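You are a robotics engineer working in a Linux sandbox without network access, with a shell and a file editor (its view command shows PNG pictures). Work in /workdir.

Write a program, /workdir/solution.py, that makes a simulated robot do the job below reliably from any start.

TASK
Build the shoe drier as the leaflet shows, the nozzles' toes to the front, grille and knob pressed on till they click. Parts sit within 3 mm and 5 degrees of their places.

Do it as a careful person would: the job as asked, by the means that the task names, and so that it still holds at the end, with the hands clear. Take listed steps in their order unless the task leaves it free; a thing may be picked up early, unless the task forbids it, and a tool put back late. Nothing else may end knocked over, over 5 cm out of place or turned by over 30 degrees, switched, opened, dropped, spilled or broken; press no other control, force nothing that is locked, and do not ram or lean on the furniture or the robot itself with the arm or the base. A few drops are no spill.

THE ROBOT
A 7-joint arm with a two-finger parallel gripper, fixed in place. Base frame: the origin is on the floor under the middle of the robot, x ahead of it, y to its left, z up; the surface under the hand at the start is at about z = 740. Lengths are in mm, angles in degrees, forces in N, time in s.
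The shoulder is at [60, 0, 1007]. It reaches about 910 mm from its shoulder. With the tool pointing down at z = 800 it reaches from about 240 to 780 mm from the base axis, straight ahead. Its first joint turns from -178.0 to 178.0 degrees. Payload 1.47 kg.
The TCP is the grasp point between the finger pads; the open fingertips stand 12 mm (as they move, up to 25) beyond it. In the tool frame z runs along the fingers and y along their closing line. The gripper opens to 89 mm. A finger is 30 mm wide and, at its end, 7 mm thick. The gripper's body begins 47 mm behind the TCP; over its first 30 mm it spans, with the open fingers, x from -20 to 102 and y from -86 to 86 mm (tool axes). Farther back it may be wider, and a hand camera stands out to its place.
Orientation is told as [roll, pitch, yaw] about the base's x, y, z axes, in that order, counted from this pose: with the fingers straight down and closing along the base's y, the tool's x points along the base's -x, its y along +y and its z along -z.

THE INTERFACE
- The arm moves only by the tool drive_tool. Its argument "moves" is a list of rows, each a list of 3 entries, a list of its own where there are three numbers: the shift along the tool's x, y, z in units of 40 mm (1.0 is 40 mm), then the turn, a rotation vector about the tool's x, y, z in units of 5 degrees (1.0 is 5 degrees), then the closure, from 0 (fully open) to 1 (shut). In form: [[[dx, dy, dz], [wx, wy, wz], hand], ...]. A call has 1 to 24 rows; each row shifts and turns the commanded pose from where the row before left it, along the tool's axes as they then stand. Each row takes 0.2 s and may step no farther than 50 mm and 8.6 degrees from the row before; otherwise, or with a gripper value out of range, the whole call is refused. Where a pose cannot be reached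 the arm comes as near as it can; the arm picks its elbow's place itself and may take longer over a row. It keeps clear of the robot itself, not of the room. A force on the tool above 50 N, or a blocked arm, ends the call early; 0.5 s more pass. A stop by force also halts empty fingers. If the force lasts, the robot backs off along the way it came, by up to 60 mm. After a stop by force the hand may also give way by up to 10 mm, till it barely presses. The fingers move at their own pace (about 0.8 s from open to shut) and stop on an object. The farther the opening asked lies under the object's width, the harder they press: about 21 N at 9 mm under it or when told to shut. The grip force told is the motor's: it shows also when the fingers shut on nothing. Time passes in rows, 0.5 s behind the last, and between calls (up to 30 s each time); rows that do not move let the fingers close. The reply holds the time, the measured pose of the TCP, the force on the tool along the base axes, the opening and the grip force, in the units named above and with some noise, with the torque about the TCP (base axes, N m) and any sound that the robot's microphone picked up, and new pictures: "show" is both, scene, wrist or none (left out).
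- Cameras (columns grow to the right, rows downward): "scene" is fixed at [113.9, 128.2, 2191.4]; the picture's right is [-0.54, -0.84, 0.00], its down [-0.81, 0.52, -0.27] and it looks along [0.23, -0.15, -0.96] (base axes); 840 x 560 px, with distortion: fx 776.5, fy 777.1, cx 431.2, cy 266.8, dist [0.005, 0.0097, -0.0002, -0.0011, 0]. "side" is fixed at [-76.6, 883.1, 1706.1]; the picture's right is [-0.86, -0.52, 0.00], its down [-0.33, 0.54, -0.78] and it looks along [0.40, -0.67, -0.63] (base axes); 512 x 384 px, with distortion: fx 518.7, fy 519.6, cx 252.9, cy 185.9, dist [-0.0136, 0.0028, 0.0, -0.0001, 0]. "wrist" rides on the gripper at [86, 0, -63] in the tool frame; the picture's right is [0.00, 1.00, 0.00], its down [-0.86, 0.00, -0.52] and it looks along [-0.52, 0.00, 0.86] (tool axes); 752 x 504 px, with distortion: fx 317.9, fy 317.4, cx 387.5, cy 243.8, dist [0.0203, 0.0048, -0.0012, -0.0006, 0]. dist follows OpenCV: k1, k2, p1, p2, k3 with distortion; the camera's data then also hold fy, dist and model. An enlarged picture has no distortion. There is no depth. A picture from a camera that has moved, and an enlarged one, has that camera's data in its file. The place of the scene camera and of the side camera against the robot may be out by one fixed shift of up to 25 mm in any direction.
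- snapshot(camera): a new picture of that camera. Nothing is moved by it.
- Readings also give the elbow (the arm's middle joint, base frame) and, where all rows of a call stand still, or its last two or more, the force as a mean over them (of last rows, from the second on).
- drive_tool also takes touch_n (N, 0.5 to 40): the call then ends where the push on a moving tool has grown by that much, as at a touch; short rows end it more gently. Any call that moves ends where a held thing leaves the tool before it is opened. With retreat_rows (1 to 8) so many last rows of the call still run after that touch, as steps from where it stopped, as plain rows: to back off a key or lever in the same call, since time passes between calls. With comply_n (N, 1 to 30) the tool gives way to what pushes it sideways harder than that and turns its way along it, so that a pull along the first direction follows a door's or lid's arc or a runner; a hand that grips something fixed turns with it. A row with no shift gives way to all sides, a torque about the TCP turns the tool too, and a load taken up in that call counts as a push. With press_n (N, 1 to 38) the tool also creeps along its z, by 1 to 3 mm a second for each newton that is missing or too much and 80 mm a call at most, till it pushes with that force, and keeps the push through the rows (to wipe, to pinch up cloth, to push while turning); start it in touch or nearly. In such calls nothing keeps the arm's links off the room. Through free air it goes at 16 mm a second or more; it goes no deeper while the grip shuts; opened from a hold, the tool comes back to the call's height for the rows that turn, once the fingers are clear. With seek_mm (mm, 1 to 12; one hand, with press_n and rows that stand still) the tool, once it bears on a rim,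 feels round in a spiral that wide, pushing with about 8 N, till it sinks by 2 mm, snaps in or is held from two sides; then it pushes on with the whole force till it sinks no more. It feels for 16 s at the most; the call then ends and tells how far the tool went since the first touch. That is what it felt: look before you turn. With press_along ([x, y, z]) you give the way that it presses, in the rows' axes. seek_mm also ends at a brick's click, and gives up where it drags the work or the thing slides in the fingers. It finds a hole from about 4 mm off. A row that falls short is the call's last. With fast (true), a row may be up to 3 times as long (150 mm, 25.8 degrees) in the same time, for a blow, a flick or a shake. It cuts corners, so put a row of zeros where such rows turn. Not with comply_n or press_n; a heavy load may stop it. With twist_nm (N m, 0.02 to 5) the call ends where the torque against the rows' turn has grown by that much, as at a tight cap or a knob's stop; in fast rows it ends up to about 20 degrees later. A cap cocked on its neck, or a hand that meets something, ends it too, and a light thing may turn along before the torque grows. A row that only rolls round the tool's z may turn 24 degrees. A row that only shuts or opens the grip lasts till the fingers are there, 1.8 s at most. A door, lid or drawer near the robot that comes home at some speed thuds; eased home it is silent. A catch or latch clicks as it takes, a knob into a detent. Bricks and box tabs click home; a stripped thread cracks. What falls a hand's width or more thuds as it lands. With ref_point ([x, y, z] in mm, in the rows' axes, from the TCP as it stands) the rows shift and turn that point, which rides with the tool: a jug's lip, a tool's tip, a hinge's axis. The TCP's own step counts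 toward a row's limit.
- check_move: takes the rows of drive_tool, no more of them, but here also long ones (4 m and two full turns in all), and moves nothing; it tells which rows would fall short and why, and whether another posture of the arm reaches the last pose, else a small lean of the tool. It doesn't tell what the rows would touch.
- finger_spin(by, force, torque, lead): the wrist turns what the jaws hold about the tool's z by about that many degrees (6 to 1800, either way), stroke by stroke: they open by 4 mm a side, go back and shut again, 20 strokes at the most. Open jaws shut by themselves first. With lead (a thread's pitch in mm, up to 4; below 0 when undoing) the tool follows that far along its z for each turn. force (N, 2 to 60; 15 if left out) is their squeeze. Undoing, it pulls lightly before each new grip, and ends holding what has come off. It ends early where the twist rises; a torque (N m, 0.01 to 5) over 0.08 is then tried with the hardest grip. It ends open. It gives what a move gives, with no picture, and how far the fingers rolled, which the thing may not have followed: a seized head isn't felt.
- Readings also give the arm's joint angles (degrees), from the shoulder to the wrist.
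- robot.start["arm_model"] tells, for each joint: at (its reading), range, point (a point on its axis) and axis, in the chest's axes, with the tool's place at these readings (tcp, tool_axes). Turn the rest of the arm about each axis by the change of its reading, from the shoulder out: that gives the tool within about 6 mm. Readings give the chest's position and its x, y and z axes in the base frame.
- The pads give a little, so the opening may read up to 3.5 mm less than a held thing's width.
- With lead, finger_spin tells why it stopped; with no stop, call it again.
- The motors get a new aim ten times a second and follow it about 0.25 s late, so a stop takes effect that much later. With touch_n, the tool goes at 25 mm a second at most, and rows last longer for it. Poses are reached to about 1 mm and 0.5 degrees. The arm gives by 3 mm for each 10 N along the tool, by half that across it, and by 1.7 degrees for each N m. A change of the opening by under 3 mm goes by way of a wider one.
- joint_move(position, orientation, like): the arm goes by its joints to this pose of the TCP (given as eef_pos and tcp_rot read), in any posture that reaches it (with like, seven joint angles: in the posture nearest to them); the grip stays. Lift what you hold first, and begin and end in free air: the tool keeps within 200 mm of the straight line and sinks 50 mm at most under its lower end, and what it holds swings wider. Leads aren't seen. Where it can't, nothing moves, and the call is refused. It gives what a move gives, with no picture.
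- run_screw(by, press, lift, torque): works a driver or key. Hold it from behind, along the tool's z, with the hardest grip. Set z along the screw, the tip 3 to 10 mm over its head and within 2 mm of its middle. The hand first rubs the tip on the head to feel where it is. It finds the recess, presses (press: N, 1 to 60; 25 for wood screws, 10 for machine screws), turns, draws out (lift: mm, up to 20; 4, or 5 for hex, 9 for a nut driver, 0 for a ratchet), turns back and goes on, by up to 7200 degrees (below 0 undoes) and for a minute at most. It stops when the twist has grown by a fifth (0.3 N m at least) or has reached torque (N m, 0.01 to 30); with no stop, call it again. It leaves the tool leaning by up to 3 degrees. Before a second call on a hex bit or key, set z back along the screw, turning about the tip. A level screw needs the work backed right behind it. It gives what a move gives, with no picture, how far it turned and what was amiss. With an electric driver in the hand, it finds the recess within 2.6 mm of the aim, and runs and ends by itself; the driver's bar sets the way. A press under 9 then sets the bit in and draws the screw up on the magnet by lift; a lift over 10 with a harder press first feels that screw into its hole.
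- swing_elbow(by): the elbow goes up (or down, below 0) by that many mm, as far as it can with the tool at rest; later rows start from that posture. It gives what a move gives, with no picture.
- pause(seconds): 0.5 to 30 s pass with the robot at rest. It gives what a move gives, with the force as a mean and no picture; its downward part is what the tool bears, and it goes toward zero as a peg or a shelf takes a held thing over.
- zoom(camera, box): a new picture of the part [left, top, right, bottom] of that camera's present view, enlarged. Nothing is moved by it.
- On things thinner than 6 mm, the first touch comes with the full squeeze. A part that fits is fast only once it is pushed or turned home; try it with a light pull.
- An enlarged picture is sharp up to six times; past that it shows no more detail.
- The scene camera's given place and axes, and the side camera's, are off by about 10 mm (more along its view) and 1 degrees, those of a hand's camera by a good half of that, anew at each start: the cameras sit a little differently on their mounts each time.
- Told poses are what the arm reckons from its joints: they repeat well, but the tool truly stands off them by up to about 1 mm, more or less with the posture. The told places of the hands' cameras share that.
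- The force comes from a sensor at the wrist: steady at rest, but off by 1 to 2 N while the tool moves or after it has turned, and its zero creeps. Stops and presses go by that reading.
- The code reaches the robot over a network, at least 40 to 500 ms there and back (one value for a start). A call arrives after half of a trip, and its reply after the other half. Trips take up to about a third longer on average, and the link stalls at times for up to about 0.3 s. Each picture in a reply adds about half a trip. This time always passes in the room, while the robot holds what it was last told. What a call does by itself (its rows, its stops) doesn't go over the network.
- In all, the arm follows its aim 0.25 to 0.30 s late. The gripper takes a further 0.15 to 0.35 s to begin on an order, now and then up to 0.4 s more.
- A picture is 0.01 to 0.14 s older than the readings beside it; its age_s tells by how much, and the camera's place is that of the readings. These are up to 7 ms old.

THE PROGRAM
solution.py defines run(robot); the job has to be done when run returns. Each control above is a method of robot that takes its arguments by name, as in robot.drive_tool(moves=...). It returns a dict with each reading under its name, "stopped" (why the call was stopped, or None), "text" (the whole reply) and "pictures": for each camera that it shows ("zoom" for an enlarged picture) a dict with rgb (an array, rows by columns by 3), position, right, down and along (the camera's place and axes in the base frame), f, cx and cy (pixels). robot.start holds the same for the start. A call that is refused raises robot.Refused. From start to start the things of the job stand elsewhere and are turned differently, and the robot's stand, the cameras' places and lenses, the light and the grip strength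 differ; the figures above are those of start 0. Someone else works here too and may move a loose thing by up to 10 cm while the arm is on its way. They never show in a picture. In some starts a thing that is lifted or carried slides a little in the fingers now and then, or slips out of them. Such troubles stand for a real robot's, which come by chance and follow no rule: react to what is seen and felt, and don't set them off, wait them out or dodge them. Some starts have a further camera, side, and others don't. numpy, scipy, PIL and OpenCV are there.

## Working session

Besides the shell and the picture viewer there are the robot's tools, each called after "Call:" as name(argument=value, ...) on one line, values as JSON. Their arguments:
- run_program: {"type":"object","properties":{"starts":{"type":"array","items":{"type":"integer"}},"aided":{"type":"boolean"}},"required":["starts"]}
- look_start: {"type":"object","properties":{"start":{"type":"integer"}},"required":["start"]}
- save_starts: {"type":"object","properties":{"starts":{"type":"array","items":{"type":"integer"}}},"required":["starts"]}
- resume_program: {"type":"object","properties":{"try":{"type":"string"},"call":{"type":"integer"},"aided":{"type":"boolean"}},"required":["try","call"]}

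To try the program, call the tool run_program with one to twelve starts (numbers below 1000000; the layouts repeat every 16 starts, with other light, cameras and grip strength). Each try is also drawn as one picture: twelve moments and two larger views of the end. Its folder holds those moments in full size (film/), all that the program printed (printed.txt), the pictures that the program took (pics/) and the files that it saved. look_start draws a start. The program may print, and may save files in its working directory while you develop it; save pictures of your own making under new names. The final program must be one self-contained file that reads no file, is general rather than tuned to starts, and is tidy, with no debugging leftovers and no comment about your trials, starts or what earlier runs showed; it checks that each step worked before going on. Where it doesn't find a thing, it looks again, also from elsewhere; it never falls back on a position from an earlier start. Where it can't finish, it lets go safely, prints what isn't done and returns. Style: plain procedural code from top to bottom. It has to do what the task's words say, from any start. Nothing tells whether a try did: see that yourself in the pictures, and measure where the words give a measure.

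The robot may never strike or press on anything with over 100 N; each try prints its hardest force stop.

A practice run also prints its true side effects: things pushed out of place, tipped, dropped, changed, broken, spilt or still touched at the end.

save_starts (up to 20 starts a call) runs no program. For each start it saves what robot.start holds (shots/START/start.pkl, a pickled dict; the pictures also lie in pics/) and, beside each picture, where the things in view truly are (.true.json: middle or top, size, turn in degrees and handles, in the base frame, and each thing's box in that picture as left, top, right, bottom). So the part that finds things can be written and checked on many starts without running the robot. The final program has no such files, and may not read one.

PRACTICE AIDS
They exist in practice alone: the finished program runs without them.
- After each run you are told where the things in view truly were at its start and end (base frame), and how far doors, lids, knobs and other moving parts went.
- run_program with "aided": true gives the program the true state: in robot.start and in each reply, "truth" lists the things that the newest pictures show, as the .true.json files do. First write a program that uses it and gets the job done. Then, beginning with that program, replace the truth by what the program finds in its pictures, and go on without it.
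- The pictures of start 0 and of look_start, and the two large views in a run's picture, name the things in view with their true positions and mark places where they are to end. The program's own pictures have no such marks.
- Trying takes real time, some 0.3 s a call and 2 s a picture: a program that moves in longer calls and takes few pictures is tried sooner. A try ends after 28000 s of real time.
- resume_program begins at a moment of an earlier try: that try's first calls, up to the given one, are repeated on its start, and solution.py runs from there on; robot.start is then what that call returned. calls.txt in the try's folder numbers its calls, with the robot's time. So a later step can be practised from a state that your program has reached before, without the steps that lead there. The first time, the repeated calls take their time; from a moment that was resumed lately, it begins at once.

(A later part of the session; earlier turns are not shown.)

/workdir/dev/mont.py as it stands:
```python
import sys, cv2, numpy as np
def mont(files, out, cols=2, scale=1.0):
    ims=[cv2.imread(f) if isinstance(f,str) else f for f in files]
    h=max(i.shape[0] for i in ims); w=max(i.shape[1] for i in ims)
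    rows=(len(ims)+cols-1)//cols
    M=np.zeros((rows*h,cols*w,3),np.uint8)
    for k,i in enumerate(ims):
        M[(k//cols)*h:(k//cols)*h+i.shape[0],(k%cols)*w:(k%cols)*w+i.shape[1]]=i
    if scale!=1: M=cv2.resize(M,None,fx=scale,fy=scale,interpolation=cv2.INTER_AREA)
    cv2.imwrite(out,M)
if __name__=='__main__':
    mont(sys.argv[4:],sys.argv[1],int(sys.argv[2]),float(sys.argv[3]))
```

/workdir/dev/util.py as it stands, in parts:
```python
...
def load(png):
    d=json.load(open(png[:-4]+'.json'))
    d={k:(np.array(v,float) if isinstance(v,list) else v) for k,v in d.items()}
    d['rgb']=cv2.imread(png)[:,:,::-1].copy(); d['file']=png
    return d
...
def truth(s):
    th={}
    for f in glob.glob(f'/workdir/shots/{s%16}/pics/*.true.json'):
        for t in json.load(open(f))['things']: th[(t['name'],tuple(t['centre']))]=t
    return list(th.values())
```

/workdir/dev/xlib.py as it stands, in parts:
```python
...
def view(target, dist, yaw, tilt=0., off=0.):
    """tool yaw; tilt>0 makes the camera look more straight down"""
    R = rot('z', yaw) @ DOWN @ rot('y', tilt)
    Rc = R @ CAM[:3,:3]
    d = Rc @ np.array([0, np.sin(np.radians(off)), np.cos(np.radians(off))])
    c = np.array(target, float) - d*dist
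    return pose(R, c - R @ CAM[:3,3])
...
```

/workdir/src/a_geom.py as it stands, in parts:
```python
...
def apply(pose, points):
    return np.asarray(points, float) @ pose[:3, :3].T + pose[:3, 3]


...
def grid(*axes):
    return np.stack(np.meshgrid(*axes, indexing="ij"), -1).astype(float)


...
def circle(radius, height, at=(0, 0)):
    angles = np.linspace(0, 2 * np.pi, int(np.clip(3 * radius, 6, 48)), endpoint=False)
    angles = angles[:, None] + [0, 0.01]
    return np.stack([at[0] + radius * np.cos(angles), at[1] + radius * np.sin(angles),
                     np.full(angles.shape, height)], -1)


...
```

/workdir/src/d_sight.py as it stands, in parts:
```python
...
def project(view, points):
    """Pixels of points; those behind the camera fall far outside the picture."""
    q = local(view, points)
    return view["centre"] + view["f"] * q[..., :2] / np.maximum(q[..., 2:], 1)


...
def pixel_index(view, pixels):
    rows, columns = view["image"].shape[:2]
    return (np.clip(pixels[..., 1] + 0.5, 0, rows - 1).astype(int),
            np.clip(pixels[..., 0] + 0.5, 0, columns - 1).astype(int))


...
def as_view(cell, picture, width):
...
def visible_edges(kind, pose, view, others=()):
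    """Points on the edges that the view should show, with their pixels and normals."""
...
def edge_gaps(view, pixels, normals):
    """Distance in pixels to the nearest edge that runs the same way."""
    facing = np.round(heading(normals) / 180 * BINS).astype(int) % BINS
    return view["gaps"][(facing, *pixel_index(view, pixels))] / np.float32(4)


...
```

View /workdir/v/m.png

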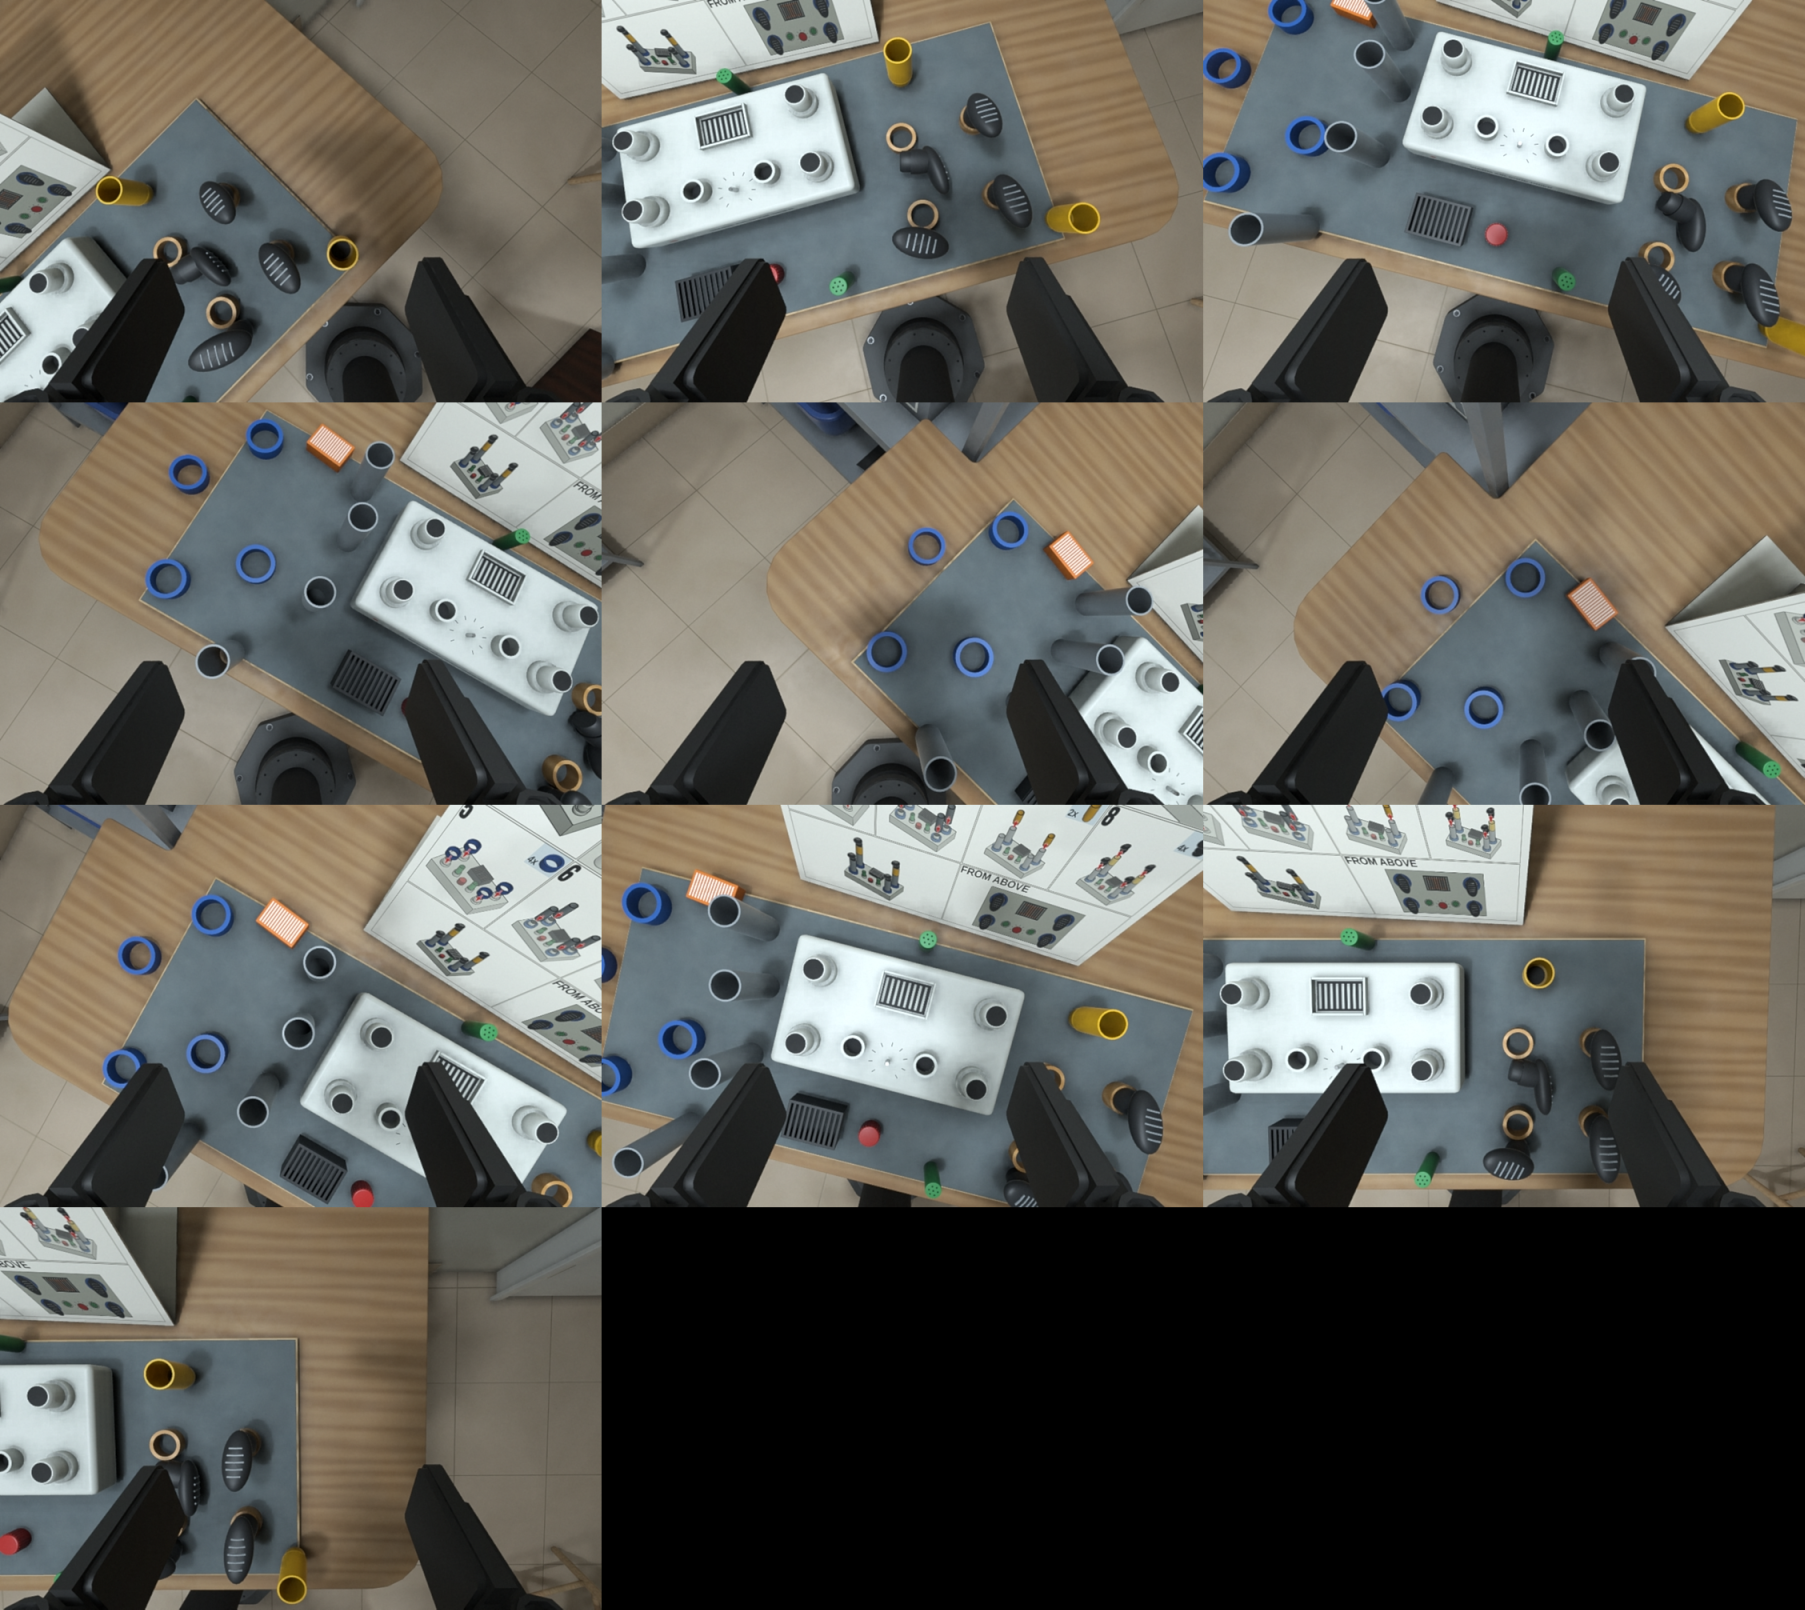

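Call:
run_program(starts=[32,3,5,6,7,8,9,10,11,12,13,14])

```text
start 32: the program ran to its end; ended at 56 s after 34 calls; force stops 0; side effects: none; picture: runs/007_start32/film.png
truly, at the start (base frame, mm): drip collar middle [733.0, 285.0, 756.0], turned 9.0 degrees; air tube middle [575.0, 411.0, 757.0], turned -1.0 degrees; nozzle middle [450.0, -275.0, 784.0], turned -90.0 degrees; drip collar middle [418.0, 317.0, 758.0], turned -79.0 degrees; air tube middle [505.0, 394.0, 782.0], turned -96.0 degrees; nozzle middle [450.0, -385.0, 784.0], turned -90.0 degrees; drip collar middle [666.0, 383.0, 753.0], turned -148.0 degrees; air tube middle [602.0, 203.0, 792.0], turned 100.0 degrees; riser tube middle [710.0, -290.0, 782.0], turned -137.0 degrees; nozzle middle [565.0, -275.0, 784.0], turned -90.0 degrees; drip collar middle [522.0, 177.0, 758.0], turned -14.0 degrees; air tube middle [417.0, 244.0, 792.0], turned 149.0 degrees; riser tube middle [440.0, -483.0, 772.0], turned 128.0 degrees; nozzle middle [565.0, -385.0, 784.0], turned -90.0 degrees; charcoal cartridge middle [358.0, -288.0, 762.0], turned -28.0 degrees; charcoal cartridge middle [456.0, -102.0, 772.0], turned 51.0 degrees
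truly, at the end (base frame, mm): drip collar middle [733.0, 285.0, 756.0], turned 9.0 degrees; air tube middle [575.0, 411.0, 757.0], turned -1.0 degrees; nozzle middle [450.0, -275.0, 784.0], turned -90.0 degrees; drip collar middle [418.0, 317.0, 758.0], turned -79.0 degrees; air tube middle [505.0, 394.0, 782.0], turned -96.0 degrees; nozzle middle [450.0, -385.0, 784.0], turned -90.0 degrees; drip collar middle [666.0, 383.0, 753.0], turned -148.0 degrees; air tube middle [602.0, 203.0, 792.0], turned 100.0 degrees; riser tube middle [710.0, -290.0, 782.0], turned -137.0 degrees; nozzle middle [565.0, -275.0, 784.0], turned -90.0 degrees; drip collar middle [522.0, 177.0, 758.0], turned -14.0 degrees; air tube middle [417.0, 244.0, 792.0], turned 149.0 degrees; riser tube middle [440.0, -483.0, 772.0], turned 128.0 degrees; nozzle middle [565.0, -385.0, 784.0], turned -90.0 degrees; charcoal cartridge middle [358.0, -288.0, 762.0], turned -28.0 degrees; charcoal cartridge middle [456.0, -102.0, 772.0], turned 51.0 degrees
True [601.87 -49.83 742.49] -0.410730450301923
True [601.85 -50.49 750.37] 0.05711715777982785 [ 4.08 -3.09 -6.79] [-0.31 -0.3  -0.57] [1.01 1.01 0.98]
10 55.1 3.802145006 1797976075.6608007 1797976133.9652588

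start 3: the program ran to its end; ended at 48 s after 34 calls; force stops 0; side effects: none; picture: runs/007_start3/film.png
truly, at the start (base frame, mm): drip collar middle [329.0, 401.0, 758.0], turned -158.0 degrees; air tube middle [372.0, 506.0, 782.0], turned 157.0 degrees; nozzle middle [400.0, -175.0, 784.0], turned -90.0 degrees; drip collar middle [363.0, 319.0, 758.0], turned 169.0 degrees; air tube middle [610.0, 243.0, 792.0], turned -5.0 degrees; nozzle middle [386.0, -269.0, 783.0], turned 117.0 degrees; drip collar middle [420.0, 421.0, 758.0], turned 58.0 degrees; air tube middle [469.0, 497.0, 782.0], turned -122.0 degrees; riser tube middle [612.0, -192.0, 782.0], turned -2.0 degrees; nozzle middle [515.0, -175.0, 784.0], turned -90.0 degrees; drip collar middle [589.0, 500.0, 748.0], turned 171.0 degrees; air tube middle [627.0, 382.0, 792.0], turned -168.0 degrees; riser tube middle [388.0, -430.0, 758.0], turned 176.0 degrees; nozzle middle [515.0, -285.0, 784.0], turned -90.0 degrees; charcoal cartridge middle [532.0, -224.0, 772.0], turned -156.0 degrees; charcoal cartridge middle [336.0, 151.0, 772.0], turned -178.0 degrees
truly, at the end (base frame, mm): drip collar middle [329.0, 401.0, 758.0], turned -158.0 degrees; air tube middle [372.0, 506.0, 782.0], turned 157.0 degrees; nozzle middle [400.0, -175.0, 784.0], turned -90.0 degrees; drip collar middle [363.0, 319.0, 758.0], turned 169.0 degrees; air tube middle [610.0, 243.0, 792.0], turned -5.0 degrees; nozzle middle [386.0, -269.0, 783.0], turned 117.0 degrees; drip collar middle [420.0, 421.0, 758.0], turned 58.0 degrees; air tube middle [469.0, 497.0, 782.0], turned -122.0 degrees; riser tube middle [612.0, -192.0, 782.0], turned -2.0 degrees; nozzle middle [515.0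, -175.0, 784.0], turned -90.0 degrees; drip collar middle [589.0, 500.0, 748.0], turned 171.0 degrees; air tube middle [627.0, 382.0, 792.0], turned -168.0 degrees; riser tube middle [388.0, -430.0, 758.0], turned 176.0 degrees; nozzle middle [515.0, -285.0, 784.0], turned -90.0 degrees; charcoal cartridge middle [532.0, -224.0, 772.0], turned -156.0 degrees; charcoal cartridge middle [336.0, 151.0, 772.0], turned -178.0 degrees
True [553.08  46.77 752.21] -0.09100438780816095
True [552.28  49.73 749.73] -0.17523773098248152 [-0.83 -2.23  4.31] [-0.29 -0.25 -0.04] [0.99 1.02 0.99]
10 48.1 3.969522723 1797976044.9207292 1797976109.744877

start 5: the program ran to its end; ended at 70 s after 34 calls; force stops 0; side effects: none; picture: runs/007_start5/film.png
truly, at the start (base frame, mm): drip collar middle [338.0, 409.0, 748.0], turned 131.0 degrees; air tube middle [524.0, 348.0, 792.0], turned 67.0 degrees; nozzle middle [350.0, -275.0, 784.0], turned -90.0 degrees; drip collar middle [336.0, 234.0, 758.0], turned 110.0 degrees; air tube middle [607.0, 297.0, 792.0], turned 83.0 degrees; nozzle middle [350.0, -385.0, 784.0], turned -90.0 degrees; drip collar middle [431.0, 364.0, 757.0], turned -131.0 degrees; air tube middle [513.0, 254.0, 792.0], turned 178.0 degrees; riser tube middle [575.0, -309.0, 782.0], turned 24.0 degrees; nozzle middle [465.0, -275.0, 784.0], turned -90.0 degrees; drip collar middle [436.0, 196.0, 758.0], turned 32.0 degrees; air tube middle [534.0, 140.0, 792.0], turned -43.0 degrees; riser tube middle [644.0, -376.0, 772.0], turned 1.0 degrees; nozzle middle [465.0, -385.0, 784.0], turned -90.0 degrees; charcoal cartridge middle [285.0, 136.0, 772.0], turned 176.0 degrees; charcoal cartridge middle [540.0, -413.0, 772.0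], turned 160.0 degrees
truly, at the end (base frame, mm): drip collar middle [338.0, 409.0, 748.0], turned 131.0 degrees; air tube middle [524.0, 348.0, 792.0], turned 67.0 degrees; nozzle middle [350.0, -275.0, 784.0], turned -90.0 degrees; drip collar middle [336.0, 234.0, 758.0], turned 110.0 degrees; air tube middle [607.0, 297.0, 792.0], turned 83.0 degrees; nozzle middle [350.0, -385.0, 784.0], turned -90.0 degrees; drip collar middle [431.0, 364.0, 757.0], turned -131.0 degrees; air tube middle [513.0, 254.0, 792.0], turned 178.0 degrees; riser tube middle [575.0, -309.0, 782.0], turned 24.0 degrees; nozzle middle [465.0, -275.0, 784.0], turned -90.0 degrees; drip collar middle [436.0, 196.0, 758.0], turned 32.0 degrees; air tube middle [534.0, 140.0, 792.0], turned -43.0 degrees; riser tube middle [644.0, -376.0, 772.0], turned 1.0 degrees; nozzle middle [465.0, -385.0, 784.0], turned -90.0 degrees; charcoal cartridge middle [285.0, 136.0, 772.0], turned 176.0 degrees; charcoal cartridge middle [540.0, -413.0, 772.0], turned 160.0 degrees
True [500.32 -44.74 745.47] -0.22437438778016233
True [502.48 -49.31 750.36] 0.4019143495337294 [3.84 0.81 0.  ] [-0.36  0.46 -0.55] [0.96 1.01 1.03]
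10 68.8 4.083409682 1797976075.247593 1797976140.030393

start 6: the program ran to its end; ended at 55 s after 34 calls; force stops 0; side effects: none; picture: runs/007_start6/film.png
truly, at the start (base frame, mm): drip collar middle [328.0, 421.0, 758.0], turned 146.0 degrees; air tube middle [651.0, 254.0, 792.0], turned 101.0 degrees; nozzle middle [400.0, -175.0, 784.0], turned -90.0 degrees; drip collar middle [644.0, 343.0, 758.0], turned 25.0 degrees; air tube middle [378.0, 506.0, 782.0], turned 46.0 degrees; nozzle middle [387.0, -282.0, 784.0], turned 67.0 degrees; drip collar middle [485.0, 447.0, 758.0], turned -67.0 degrees; air tube middle [571.0, 273.0, 792.0], turned 77.0 degrees; riser tube middle [425.0, -352.0, 782.0], turned -154.0 degrees; nozzle middle [515.0, -175.0, 784.0], turned -90.0 degrees; drip collar middle [520.0, 353.0, 758.0], turned -97.0 degrees; air tube middle [620.0, 485.0, 782.0], turned 140.0 degrees; riser tube middle [478.0, -426.0, 758.0], turned 176.0 degrees; nozzle middle [515.0, -285.0, 784.0], turned -90.0 degrees; charcoal cartridge middle [346.0, -109.0, 772.0], turned -116.0 degrees; charcoal cartridge middle [433.0, -54.0, 772.0], turned 121.0 degrees
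truly, at the end (base frame, mm): drip collar middle [328.0, 421.0, 758.0], turned 146.0 degrees; air tube middle [651.0, 254.0, 792.0], turned 101.0 degrees; nozzle middle [400.0, -175.0, 784.0], turned -90.0 degrees; drip collar middle [644.0, 343.0, 758.0], turned 25.0 degrees; air tube middle [378.0, 506.0, 782.0], turned 46.0 degrees; nozzle middle [387.0, -282.0, 784.0], turned 67.0 degrees; drip collar middle [485.0, 447.0, 758.0], turned -67.0 degrees; air tube middle [571.0, 273.0, 792.0], turned 77.0 degrees; riser tube middle [425.0, -352.0, 782.0], turned -154.0 degrees; nozzle middle [515.0, -175.0, 784.0], turned -90.0 degrees; drip collar middle [520.0, 353.0, 758.0], turned -97.0 degrees; air tube middle [620.0, 485.0, 782.0], turned 140.0 degrees; riser tube middle [478.0, -426.0, 758.0], turned 176.0 degrees; nozzle middle [515.0, -285.0, 784.0], turned -90.0 degrees; charcoal cartridge middle [346.0, -109.0, 772.0], turned -116.0 degrees; charcoal cartridge middle [433.0, -54.0, 772.0], turned 121.0 degrees
True [554.59  48.85 746.7 ] -0.32058511774270976
True [552.15  49.94 749.84] -0.5388620876652891 [-1.43  3.98 -0.78] [ 0.06 -0.    0.21] [0.97 1.   1.03]
10 54.5 4.010306899 1797976043.7256372 1797976112.1262465

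start 7: the program ran to its end; ended at 51 s after 34 calls; force stops 0; side effects: none; picture: runs/007_start7/film.png
truly, at the start (base frame, mm): drip collar middle [454.0, 503.0, 748.0], turned -114.0 degrees; air tube middle [568.0, 482.0, 782.0], turned 58.0 degrees; nozzle middle [500.0, -175.0, 784.0], turned -90.0 degrees; drip collar middle [744.0, 266.0, 758.0], turned -114.0 degrees; air tube middle [633.0, 349.0, 792.0], turned 5.0 degrees; nozzle middle [485.0, -276.0, 784.0], turned 124.0 degrees; drip collar middle [565.0, 410.0, 758.0], turned -90.0 degrees; air tube middle [476.0, 246.0, 792.0], turned -151.0 degrees; riser tube middle [839.0, -294.0, 758.0], turned 80.0 degrees; nozzle middle [615.0, -175.0, 784.0], turned -90.0 degrees; drip collar middle [730.0, 421.0, 758.0], turned 8.0 degrees; air tube middle [662.0, 486.0, 782.0], turned 106.0 degrees; riser tube middle [609.0, -343.0, 782.0], turned -91.0 degrees; nozzle middle [615.0, -285.0, 784.0], turned -90.0 degrees; charcoal cartridge middle [614.0, 267.0, 772.0], turned -6.0 degrees; charcoal cartridge middle [444.0, 49.0, 772.0], turned 109.0 degrees
truly, at the end (base frame, mm): drip collar middle [454.0, 503.0, 748.0], turned -114.0 degrees; air tube middle [568.0, 482.0, 782.0], turned 58.0 degrees; nozzle middle [500.0, -175.0, 784.0], turned -90.0 degrees; drip collar middle [744.0, 266.0, 758.0], turned -114.0 degrees; air tube middle [633.0, 349.0, 792.0], turned 5.0 degrees; nozzle middle [485.0, -276.0, 784.0], turned 124.0 degrees; drip collar middle [565.0, 410.0, 758.0], turned -90.0 degrees; air tube middle [476.0, 246.0, 792.0], turned -151.0 degrees; riser tube middle [839.0, -294.0, 758.0], turned 80.0 degrees; nozzle middle [615.0, -175.0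, 784.0], turned -90.0 degrees; drip collar middle [730.0, 421.0, 758.0], turned 8.0 degrees; air tube middle [662.0, 486.0, 782.0], turned 106.0 degrees; riser tube middle [609.0, -343.0, 782.0], turned -91.0 degrees; nozzle middle [615.0, -285.0, 784.0], turned -90.0 degrees; charcoal cartridge middle [614.0, 267.0, 772.0], turned -6.0 degrees; charcoal cartridge middle [444.0, 49.0, 772.0], turned 109.0 degrees
True [652.25  48.47 760.46] -0.5474146718808093
True [652.15  50.23 749.83] -0.07143274652798551 [-5.05 -1.75  8.54] [ 0.1   0.42 -0.38] [0.98 1.02 0.99]
10 50.6 3.992593058 1797976078.115813 1797976132.082056

start 8: the program ran to its end; ended at 65 s after 34 calls; force stops 0; side effects: none; picture: runs/007_start8/film.png
truly, at the start (base frame, mm): drip collar middle [397.0, 494.0, 748.0], turned 75.0 degrees; air tube middle [470.0, 414.0, 792.0], turned 1.0 degrees; nozzle middle [400.0, -175.0, 784.0], turned -90.0 degrees; drip collar middle [370.0, 381.0, 758.0], turned -57.0 degrees; air tube middle [634.0, 251.0, 792.0], turned -83.0 degrees; nozzle middle [400.0, -285.0, 784.0], turned -90.0 degrees; drip collar middle [499.0, 499.0, 748.0], turned 61.0 degrees; air tube middle [652.0, 375.0, 792.0], turned 158.0 degrees; riser tube middle [516.0, -341.0, 782.0], turned -154.0 degrees; nozzle middle [515.0, -175.0, 784.0], turned -90.0 degrees; drip collar middle [612.0, 492.0, 748.0], turned -118.0 degrees; air tube middle [657.0, 305.0, 792.0], turned 85.0 degrees; riser tube middle [624.0, -272.0, 782.0], turned 9.0 degrees; nozzle middle [515.0, -285.0, 784.0], turned -90.0 degrees; charcoal cartridge middle [338.0, -235.0, 772.0], turned -91.0 degrees; charcoal cartridge middle [429.0, -118.0, 772.0], turned 34.0 degrees
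truly, at the end (base frame, mm): drip collar middle [397.0, 494.0, 748.0], turned 75.0 degrees; air tube middle [470.0, 414.0, 792.0], turned 1.0 degrees; nozzle middle [400.0, -175.0, 784.0], turned -90.0 degrees; drip collar middle [370.0, 381.0, 758.0], turned -57.0 degrees; air tube middle [634.0, 251.0, 792.0], turned -83.0 degrees; nozzle middle [400.0, -285.0, 784.0], turned -90.0 degrees; drip collar middle [499.0, 499.0, 748.0], turned 61.0 degrees; air tube middle [652.0, 375.0, 792.0], turned 158.0 degrees; riser tube middle [516.0, -341.0, 782.0], turned -154.0 degrees; nozzle middle [515.0, -175.0, 784.0], turned -90.0 degrees; drip collar middle [612.0, 492.0, 748.0], turned -118.0 degrees; air tube middle [657.0, 305.0, 792.0], turned 85.0 degrees; riser tube middle [624.0, -272.0, 782.0], turned 9.0 degrees; nozzle middle [515.0, -285.0, 784.0], turned -90.0 degrees; charcoal cartridge middle [338.0, -235.0, 772.0], turned -91.0 degrees; charcoal cartridge middle [429.0, -118.0, 772.0], turned 34.0 degrees
True [556.2   48.57 747.33] 0.30690834049142396
True [552.02  50.34 749.7 ] -0.17464412527098097 [0.94 2.23 1.59] [-0.42 -0.34  0.24] [1.05 1.01 0.94]
10 63.9 3.929927474 1797976010.846512 1797976088.2800605

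start 9: the program ran to its end; ended at 51 s after 34 calls; force stops 0; side effects: none; picture: runs/007_start9/film.png
truly, at the start (base frame, mm): drip collar middle [377.0, 360.0, 758.0], turned -90.0 degrees; air tube middle [632.0, 192.0, 792.0], turned 63.0 degrees; nozzle middle [400.0, -225.0, 784.0], turned -90.0 degrees; drip collar middle [377.0, 272.0, 758.0], turned -90.0 degrees; air tube middle [408.0, 428.0, 782.0], turned -106.0 degrees; nozzle middle [400.0, -335.0, 784.0], turned -90.0 degrees; drip collar middle [673.0, 266.0, 758.0], turned 49.0 degrees; air tube middle [591.0, 271.0, 792.0], turned -103.0 degrees; riser tube middle [519.0, -408.0, 782.0], turned 151.0 degrees; nozzle middle [515.0, -225.0, 784.0], turned -90.0 degrees; drip collar middle [498.0, 261.0, 758.0], turned 153.0 degrees; air tube middle [616.0, 390.0, 792.0], turned -108.0 degrees; riser tube middle [587.0, -212.0, 782.0], turned 164.0 degrees; nozzle middle [515.0, -335.0, 784.0], turned -90.0 degrees; charcoal cartridge middle [521.0, 186.0, 772.0], turned 104.0 degrees; charcoal cartridge middle [633.0, -267.0, 772.0], turned -119.0 degrees
truly, at the end (base frame, mm): drip collar middle [377.0, 360.0, 758.0], turned -90.0 degrees; air tube middle [632.0, 192.0, 792.0], turned 63.0 degrees; nozzle middle [400.0, -225.0, 784.0], turned -90.0 degrees; drip collar middle [377.0, 272.0, 758.0], turned -90.0 degrees; air tube middle [408.0, 428.0, 782.0], turned -106.0 degrees; nozzle middle [400.0, -335.0, 784.0], turned -90.0 degrees; drip collar middle [673.0, 266.0, 758.0], turned 49.0 degrees; air tube middle [591.0, 271.0, 792.0], turned -103.0 degrees; riser tube middle [519.0, -408.0, 782.0], turned 151.0 degrees; nozzle middle [515.0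, -225.0, 784.0], turned -90.0 degrees; drip collar middle [498.0, 261.0, 758.0], turned 153.0 degrees; air tube middle [616.0, 390.0, 792.0], turned -108.0 degrees; riser tube middle [587.0, -212.0, 782.0], turned 164.0 degrees; nozzle middle [515.0, -335.0, 784.0], turned -90.0 degrees; charcoal cartridge middle [521.0, 186.0, 772.0], turned 104.0 degrees; charcoal cartridge middle [633.0, -267.0, 772.0], turned -119.0 degrees
True [545.44  -3.39 748.7 ] -0.27195395054793225
True [551.41  -0.05 749.91] -0.26033116405963685 [-8.78 -3.15 -0.68] [ 0.22  0.17 -0.04] [0.97 1.02 1.01]
10 50.7 3.90311249 1797976012.4861774 1797976075.387227

start 10: the program ran to its end; ended at 55 s after 34 calls; force stops 0; side effects: none; picture: runs/007_start10/film.png
truly, at the start (base frame, mm): drip collar middle [642.0, 318.0, 758.0], turned -172.0 degrees; air tube middle [379.0, 373.0, 792.0], turned -72.0 degrees; nozzle middle [400.0, -225.0, 784.0], turned -90.0 degrees; drip collar middle [339.0, 282.0, 758.0], turned -69.0 degrees; air tube middle [720.0, 246.0, 782.0], turned 178.0 degrees; nozzle middle [400.0, -335.0, 784.0], turned -90.0 degrees; drip collar middle [401.0, 444.0, 748.0], turned 27.0 degrees; air tube middle [330.0, -7.0, 792.0], turned -178.0 degrees; riser tube middle [460.0, -475.0, 758.0], turned 173.0 degrees; nozzle middle [515.0, -225.0, 784.0], turned -90.0 degrees; drip collar middle [545.0, 254.0, 758.0], turned -114.0 degrees; air tube middle [629.0, 186.0, 792.0], turned -111.0 degrees; riser tube middle [670.0, -383.0, 782.0], turned 159.0 degrees; nozzle middle [515.0, -335.0, 784.0], turned -90.0 degrees; charcoal cartridge middle [309.0, -88.0, 762.0], turned 34.0 degrees; charcoal cartridge middle [442.0, -275.0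, 772.0], turned 104.0 degrees
truly, at the end (base frame, mm): drip collar middle [642.0, 318.0, 758.0], turned -172.0 degrees; air tube middle [379.0, 373.0, 792.0], turned -72.0 degrees; nozzle middle [400.0, -225.0, 784.0], turned -90.0 degrees; drip collar middle [339.0, 282.0, 758.0], turned -69.0 degrees; air tube middle [720.0, 246.0, 782.0], turned 178.0 degrees; nozzle middle [400.0, -335.0, 784.0], turned -90.0 degrees; drip collar middle [401.0, 444.0, 748.0], turned 27.0 degrees; air tube middle [330.0, -7.0, 792.0], turned -178.0 degrees; riser tube middle [460.0, -475.0, 758.0], turned 173.0 degrees; nozzle middle [515.0, -225.0, 784.0], turned -90.0 degrees; drip collar middle [545.0, 254.0, 758.0], turned -114.0 degrees; air tube middle [629.0, 186.0, 792.0], turned -111.0 degrees; riser tube middle [670.0, -383.0, 782.0], turned 159.0 degrees; nozzle middle [515.0, -335.0, 784.0], turned -90.0 degrees; charcoal cartridge middle [309.0, -88.0, 762.0], turned 34.0 degrees; charcoal cartridge middle [442.0, -275.0, 772.0], turned 104.0 degrees
True [550.97  -0.16 746.11] 0.3403251207480845
True [552.17   0.11 750.53] 0.03264205644465493 [-5.39  2.   -3.38] [0.39 0.57 0.38] [1.01 1.02 0.97]
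10 54.7 3.902242638 1797976074.7370908 1797976133.9704943

start 11: the program ran to its end; ended at 50 s after 34 calls; force stops 0; side effects: none; picture: runs/007_start11/film.png
truly, at the start (base frame, mm): drip collar middle [448.0, 487.0, 748.0], turned -22.0 degrees; air tube middle [438.0, 344.0, 792.0], turned -174.0 degrees; nozzle middle [400.0, -175.0, 784.0], turned -90.0 degrees; drip collar middle [353.0, 384.0, 758.0], turned -54.0 degrees; air tube middle [359.0, 530.0, 757.0], turned 176.0 degrees; nozzle middle [400.0, -285.0, 784.0], turned -90.0 degrees; drip collar middle [351.0, 241.0, 758.0], turned -102.0 degrees; air tube middle [554.0, 339.0, 792.0], turned -180.0 degrees; riser tube middle [399.0, -100.0, 782.0], turned -159.0 degrees; nozzle middle [498.0, -180.0, 783.0], turned 129.0 degrees; drip collar middle [623.0, 390.0, 758.0], turned -158.0 degrees; air tube middle [545.0, 522.0, 758.0], turned 177.0 degrees; riser tube middle [660.0, -334.0, 782.0], turned 145.0 degrees; nozzle middle [515.0, -285.0, 784.0], turned -90.0 degrees; charcoal cartridge middle [315.0, -18.0, 762.0], turned -49.0 degrees; charcoal cartridge middle [711.0, -201.0, 762.0], turned 86.0 degrees
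truly, at the end (base frame, mm): drip collar middle [448.0, 487.0, 748.0], turned -22.0 degrees; air tube middle [438.0, 344.0, 792.0], turned -174.0 degrees; nozzle middle [400.0, -175.0, 784.0], turned -90.0 degrees; drip collar middle [353.0, 384.0, 758.0], turned -54.0 degrees; air tube middle [359.0, 530.0, 757.0], turned 176.0 degrees; nozzle middle [400.0, -285.0, 784.0], turned -90.0 degrees; drip collar middle [351.0, 241.0, 758.0], turned -102.0 degrees; air tube middle [554.0, 339.0, 792.0], turned -180.0 degrees; riser tube middle [399.0, -100.0, 782.0], turned -159.0 degrees; nozzle middle [498.0, -180.0, 783.0], turned 129.0 degrees; drip collar middle [623.0, 390.0, 758.0], turned -158.0 degrees; air tube middle [545.0, 522.0, 758.0], turned 177.0 degrees; riser tube middle [660.0, -334.0, 782.0], turned 145.0 degrees; nozzle middle [515.0, -285.0, 784.0], turned -90.0 degrees; charcoal cartridge middle [315.0, -18.0, 762.0], turned -49.0 degrees; charcoal cartridge middle [711.0, -201.0, 762.0], turned 86.0 degrees
True [556.21  52.51 743.72] 0.3124973325573538
True [550.78  51.97 750.04] -0.24760450417858992 [-4.3   3.45 -3.11] [-0.33  0.29  0.6 ] [0.98 1.01 1.01]
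10 49.9 4.009610292 1797976039.7453418 1797976102.3477776

start 12: the program ran to its end; ended at 53 s after 34 calls; force stops 0; side effects: none; picture: runs/007_start12/film.png
truly, at the start (base frame, mm): drip collar middle [512.0, 496.0, 748.0], turned -98.0 degrees; air tube middle [652.0, 445.0, 792.0], turned 83.0 degrees; nozzle middle [400.0, -175.0, 784.0], turned -90.0 degrees; drip collar middle [351.0, 269.0, 758.0], turned -144.0 degrees; air tube middle [666.0, 360.0, 792.0], turned -131.0 degrees; nozzle middle [400.0, -285.0, 784.0], turned -90.0 degrees; drip collar middle [368.0, 430.0, 758.0], turned -152.0 degrees; air tube middle [636.0, 274.0, 792.0], turned -19.0 degrees; riser tube middle [539.0, -354.0, 782.0], turned 36.0 degrees; nozzle middle [515.0, -175.0, 784.0], turned -90.0 degrees; drip collar middle [465.0, 290.0, 758.0], turned 24.0 degrees; air tube middle [583.0, 425.0, 792.0], turned 138.0 degrees; riser tube middle [745.0, -265.0, 758.0], turned 90.0 degrees; nozzle middle [515.0, -285.0, 784.0], turned -90.0 degrees; charcoal cartridge middle [341.0, -112.0, 772.0], turned -13.0 degrees; charcoal cartridge middle [399.0, -20.0, 772.0], turned 15.0 degrees
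truly, at the end (base frame, mm): drip collar middle [512.0, 496.0, 748.0], turned -98.0 degrees; air tube middle [652.0, 445.0, 792.0], turned 83.0 degrees; nozzle middle [400.0, -175.0, 784.0], turned -90.0 degrees; drip collar middle [351.0, 269.0, 758.0], turned -144.0 degrees; air tube middle [666.0, 360.0, 792.0], turned -131.0 degrees; nozzle middle [400.0, -285.0, 784.0], turned -90.0 degrees; drip collar middle [368.0, 430.0, 758.0], turned -152.0 degrees; air tube middle [636.0, 274.0, 792.0], turned -19.0 degrees; riser tube middle [539.0, -354.0, 782.0], turned 36.0 degrees; nozzle middle [515.0, -175.0, 784.0], turned -90.0 degrees; drip collar middle [465.0, 290.0, 758.0], turned 24.0 degrees; air tube middle [583.0, 425.0, 792.0], turned 138.0 degrees; riser tube middle [745.0, -265.0, 758.0], turned 90.0 degrees; nozzle middle [515.0, -285.0, 784.0], turned -90.0 degrees; charcoal cartridge middle [341.0, -112.0, 772.0], turned -13.0 degrees; charcoal cartridge middle [399.0, -20.0, 772.0], turned 15.0 degrees
True [548.79  47.73 744.51] 0.06418940912666674
True [551.45  50.22 749.5 ] -0.041176082894970364 [ 0.35 -6.56 -3.51] [-0.5  -0.25 -0.03] [0.97 1.   1.03]
10 53.1 3.869038502 1797976012.2962525 1797976079.222929

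start 13: the program ran to its end; ended at 51 s after 34 calls; force stops 0; side effects: none; picture: runs/007_start13/film.png
truly, at the start (base frame, mm): drip collar middle [340.0, 422.0, 758.0], turned -8.0 degrees; air tube middle [420.0, 509.0, 782.0], turned 31.0 degrees; nozzle middle [400.0, -175.0, 784.0], turned -90.0 degrees; drip collar middle [377.0, 322.0, 758.0], turned -90.0 degrees; air tube middle [467.0, 439.0, 792.0], turned 171.0 degrees; nozzle middle [400.0, -285.0, 784.0], turned -90.0 degrees; drip collar middle [472.0, 355.0, 758.0], turned 132.0 degrees; air tube middle [610.0, 428.0, 792.0], turned 176.0 degrees; riser tube middle [512.0, -357.0, 782.0], turned 102.0 degrees; nozzle middle [515.0, -175.0, 784.0], turned -90.0 degrees; drip collar middle [683.0, 359.0, 756.0], turned 35.0 degrees; air tube middle [547.0, 258.0, 792.0], turned 165.0 degrees; riser tube middle [410.0, -68.0, 782.0], turned -160.0 degrees; nozzle middle [515.0, -285.0, 784.0], turned -90.0 degrees; charcoal cartridge middle [315.0, -206.0, 762.0], turned -159.0 degrees; charcoal cartridge middle [458.0, -221.0, 772.0], turned -85.0 degrees
truly, at the end (base frame, mm): drip collar middle [340.0, 422.0, 758.0], turned -8.0 degrees; air tube middle [420.0, 509.0, 782.0], turned 31.0 degrees; nozzle middle [400.0, -175.0, 784.0], turned -90.0 degrees; drip collar middle [377.0, 322.0, 758.0], turned -90.0 degrees; air tube middle [467.0, 439.0, 792.0], turned 171.0 degrees; nozzle middle [400.0, -285.0, 784.0], turned -90.0 degrees; drip collar middle [472.0, 355.0, 758.0], turned 132.0 degrees; air tube middle [610.0, 428.0, 792.0], turned 176.0 degrees; riser tube middle [512.0, -357.0, 782.0], turned 102.0 degrees; nozzle middle [515.0, -175.0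, 784.0], turned -90.0 degrees; drip collar middle [683.0, 359.0, 756.0], turned 35.0 degrees; air tube middle [547.0, 258.0, 792.0], turned 165.0 degrees; riser tube middle [410.0, -68.0, 782.0], turned -160.0 degrees; nozzle middle [515.0, -285.0, 784.0], turned -90.0 degrees; charcoal cartridge middle [315.0, -206.0, 762.0], turned -159.0 degrees; charcoal cartridge middle [458.0, -221.0, 772.0], turned -85.0 degrees
True [547.07  47.32 744.68] 0.6901060362729262
True [552.12  50.72 750.59] -0.029593847791597655 [-8.67 -4.35 -3.23] [0.23 0.72 0.77] [1.   1.02 0.98]
10 51.0 4.02999734 1797976040.8576648 1797976107.2983751

start 14: the program ran to its end; ended at 54 s after 34 calls; force stops 0; side effects: none; picture: runs/007_start14/film.png
truly, at the start (base frame, mm): drip collar middle [393.0, 365.0, 757.0], turned 176.0 degrees; air tube middle [628.0, 221.0, 792.0], turned 179.0 degrees; nozzle middle [400.0, -275.0, 784.0], turned -90.0 degrees; drip collar middle [322.0, 240.0, 757.0], turned -20.0 degrees; air tube middle [525.0, 224.0, 792.0], turned 119.0 degrees; nozzle middle [400.0, -385.0, 784.0], turned -90.0 degrees; drip collar middle [643.0, 332.0, 758.0], turned -115.0 degrees; air tube middle [521.0, 405.0, 757.0], turned 0.0 degrees; riser tube middle [641.0, -423.0, 782.0], turned -8.0 degrees; nozzle middle [515.0, -275.0, 784.0], turned -90.0 degrees; drip collar middle [607.0, 148.0, 758.0], turned 109.0 degrees; air tube middle [328.0, 102.0, 792.0], turned 84.0 degrees; riser tube middle [707.0, -350.0, 772.0], turned -114.0 degrees; nozzle middle [515.0, -385.0, 784.0], turned -90.0 degrees; charcoal cartridge middle [443.0, 151.0, 772.0], turned -76.0 degrees; charcoal cartridge middle [430.0, -332.0, 772.0], turned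 -162.0 degrees
truly, at the end (base frame, mm): drip collar middle [393.0, 365.0, 757.0], turned 176.0 degrees; air tube middle [628.0, 221.0, 792.0], turned 179.0 degrees; nozzle middle [400.0, -275.0, 784.0], turned -90.0 degrees; drip collar middle [322.0, 240.0, 757.0], turned -20.0 degrees; air tube middle [525.0, 224.0, 792.0], turned 119.0 degrees; nozzle middle [400.0, -385.0, 784.0], turned -90.0 degrees; drip collar middle [643.0, 332.0, 758.0], turned -115.0 degrees; air tube middle [521.0, 405.0, 757.0], turned 0.0 degrees; riser tube middle [641.0, -423.0, 782.0], turned -8.0 degrees; nozzle middle [515.0, -275.0, 784.0], turned -90.0 degrees; drip collar middle [607.0, 148.0, 758.0], turned 109.0 degrees; air tube middle [328.0, 102.0, 792.0], turned 84.0 degrees; riser tube middle [707.0, -350.0, 772.0], turned -114.0 degrees; nozzle middle [515.0, -385.0, 784.0], turned -90.0 degrees; charcoal cartridge middle [443.0, 151.0, 772.0], turned -76.0 degrees; charcoal cartridge middle [430.0, -332.0, 772.0], turned -162.0 degrees
True [546.54 -57.17 763.57] -0.054949225432048554
True [551.72 -49.7  750.24] -0.13976954891811436 [ 1.88 -4.46  8.09] [ 0.57 -0.46 -0.02] [1.05 1.03 0.93]
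10 54.0 4.025132121 1797976013.018362 1797976082.979526
```

```bash
cd /workdir && cat > dev/off.py <<'EOF'
from util import *
import time, os
for f in sorted(glob.glob('/workdir/src/[a-x]_*.py')): exec(compile(open(f).read(),f,'exec'))
SURVEYS={int(d.split('start')[1])%16:d for d in sorted(glob.glob('/workdir/runs/00[67]_start*'))}
def survey_data(s):
    d=SURVEYS[s]; cell=pickle.load(open(d+'/cell.pkl','rb'))
    views=[as_view(cell,load(f),89) for f in sorted(glob.glob(d+'/pics/*_zoom.png'))[-10:]]
    return cell,views
NAMES={'drip collar':'collar','air tube':'air tube','riser tube':'riser','nozzle':'nozzle','charcoal cartridge':'cartridge'}
def draw(view, items, scale=1, others=()):
    im=np.clip(view['image'][:,:,::-1],0,255).astype(np.uint8)
    im=cv2.resize(im,None,fx=scale,fy=scale,interpolation=cv2.INTER_CUBIC)
    for kind,pose in items:
        _,px,n=visible_edges(kind,pose,view,list(view['fingers'])+list(others))
        g=edge_gaps(view,px,n)
        for p,gg in zip(px,g): cv2.circle(im,tuple(np.round(((p+.5)*scale-.5)*16).astype(int).tolist()),12,(0,255,0) if gg<1.5 else (0,0,255),-1,cv2.LINE_AA,4)
    return im
EOF
cat > dev/t2.py <<'EOF'
from off import *
ims=[]
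for s in range(16):
    cell,views=survey_data(s)
    ims.append(np.clip(views[2]['image'][:,:,::-1],0,255).astype(np.uint8))
    lid = grid(np.linspace(-8, 8, 3), np.linspace(-120, 120, 25), [45]).reshape(-1, 3)
    print(s,[int(np.median(v['image'][pixel_index(v,project(v,apply(cell['base'],lid)))])) for v in [views[i] for i in (1,2,3,6,7,8)]], sorted(set(t['name'] for t in truth(s))) if s==0 else '')
mont(ims,'/workdir/v/m.png',4,0.62)
EOF
cd dev && python3 t2.py
```

```text
0 [252, 247, 240, 223, 229, 236] ['air tube', 'charcoal cartridge', 'drip collar', 'nozzle', 'riser tube']
1 [22, 226, 216, 214, 183, 209] 
2 [241, 242, 221, 68, 241, 246] 
3 [33, 224, 221, 199, 212, 208] 
4 [194, 216, 199, 207, 156, 38] 
5 [19, 183, 213, 191, 151, 33] 
6 [36, 220, 218, 195, 232, 216] 
7 [186, 193, 187, 134, 202, 207] 
8 [28, 204, 197, 193, 205, 192] 
9 [221, 246, 241, 234, 208, 237] 
10 [238, 243, 234, 246, 177, 250] 
11 [119, 205, 198, 187, 206, 214] 
12 [210, 235, 207, 205, 237, 233] 
13 [202, 217, 226, 193, 224, 235] 
14 [200, 192, 188, 202, 127, 69] 
15 [184, 207, 196, 113, 200, 208] 
```

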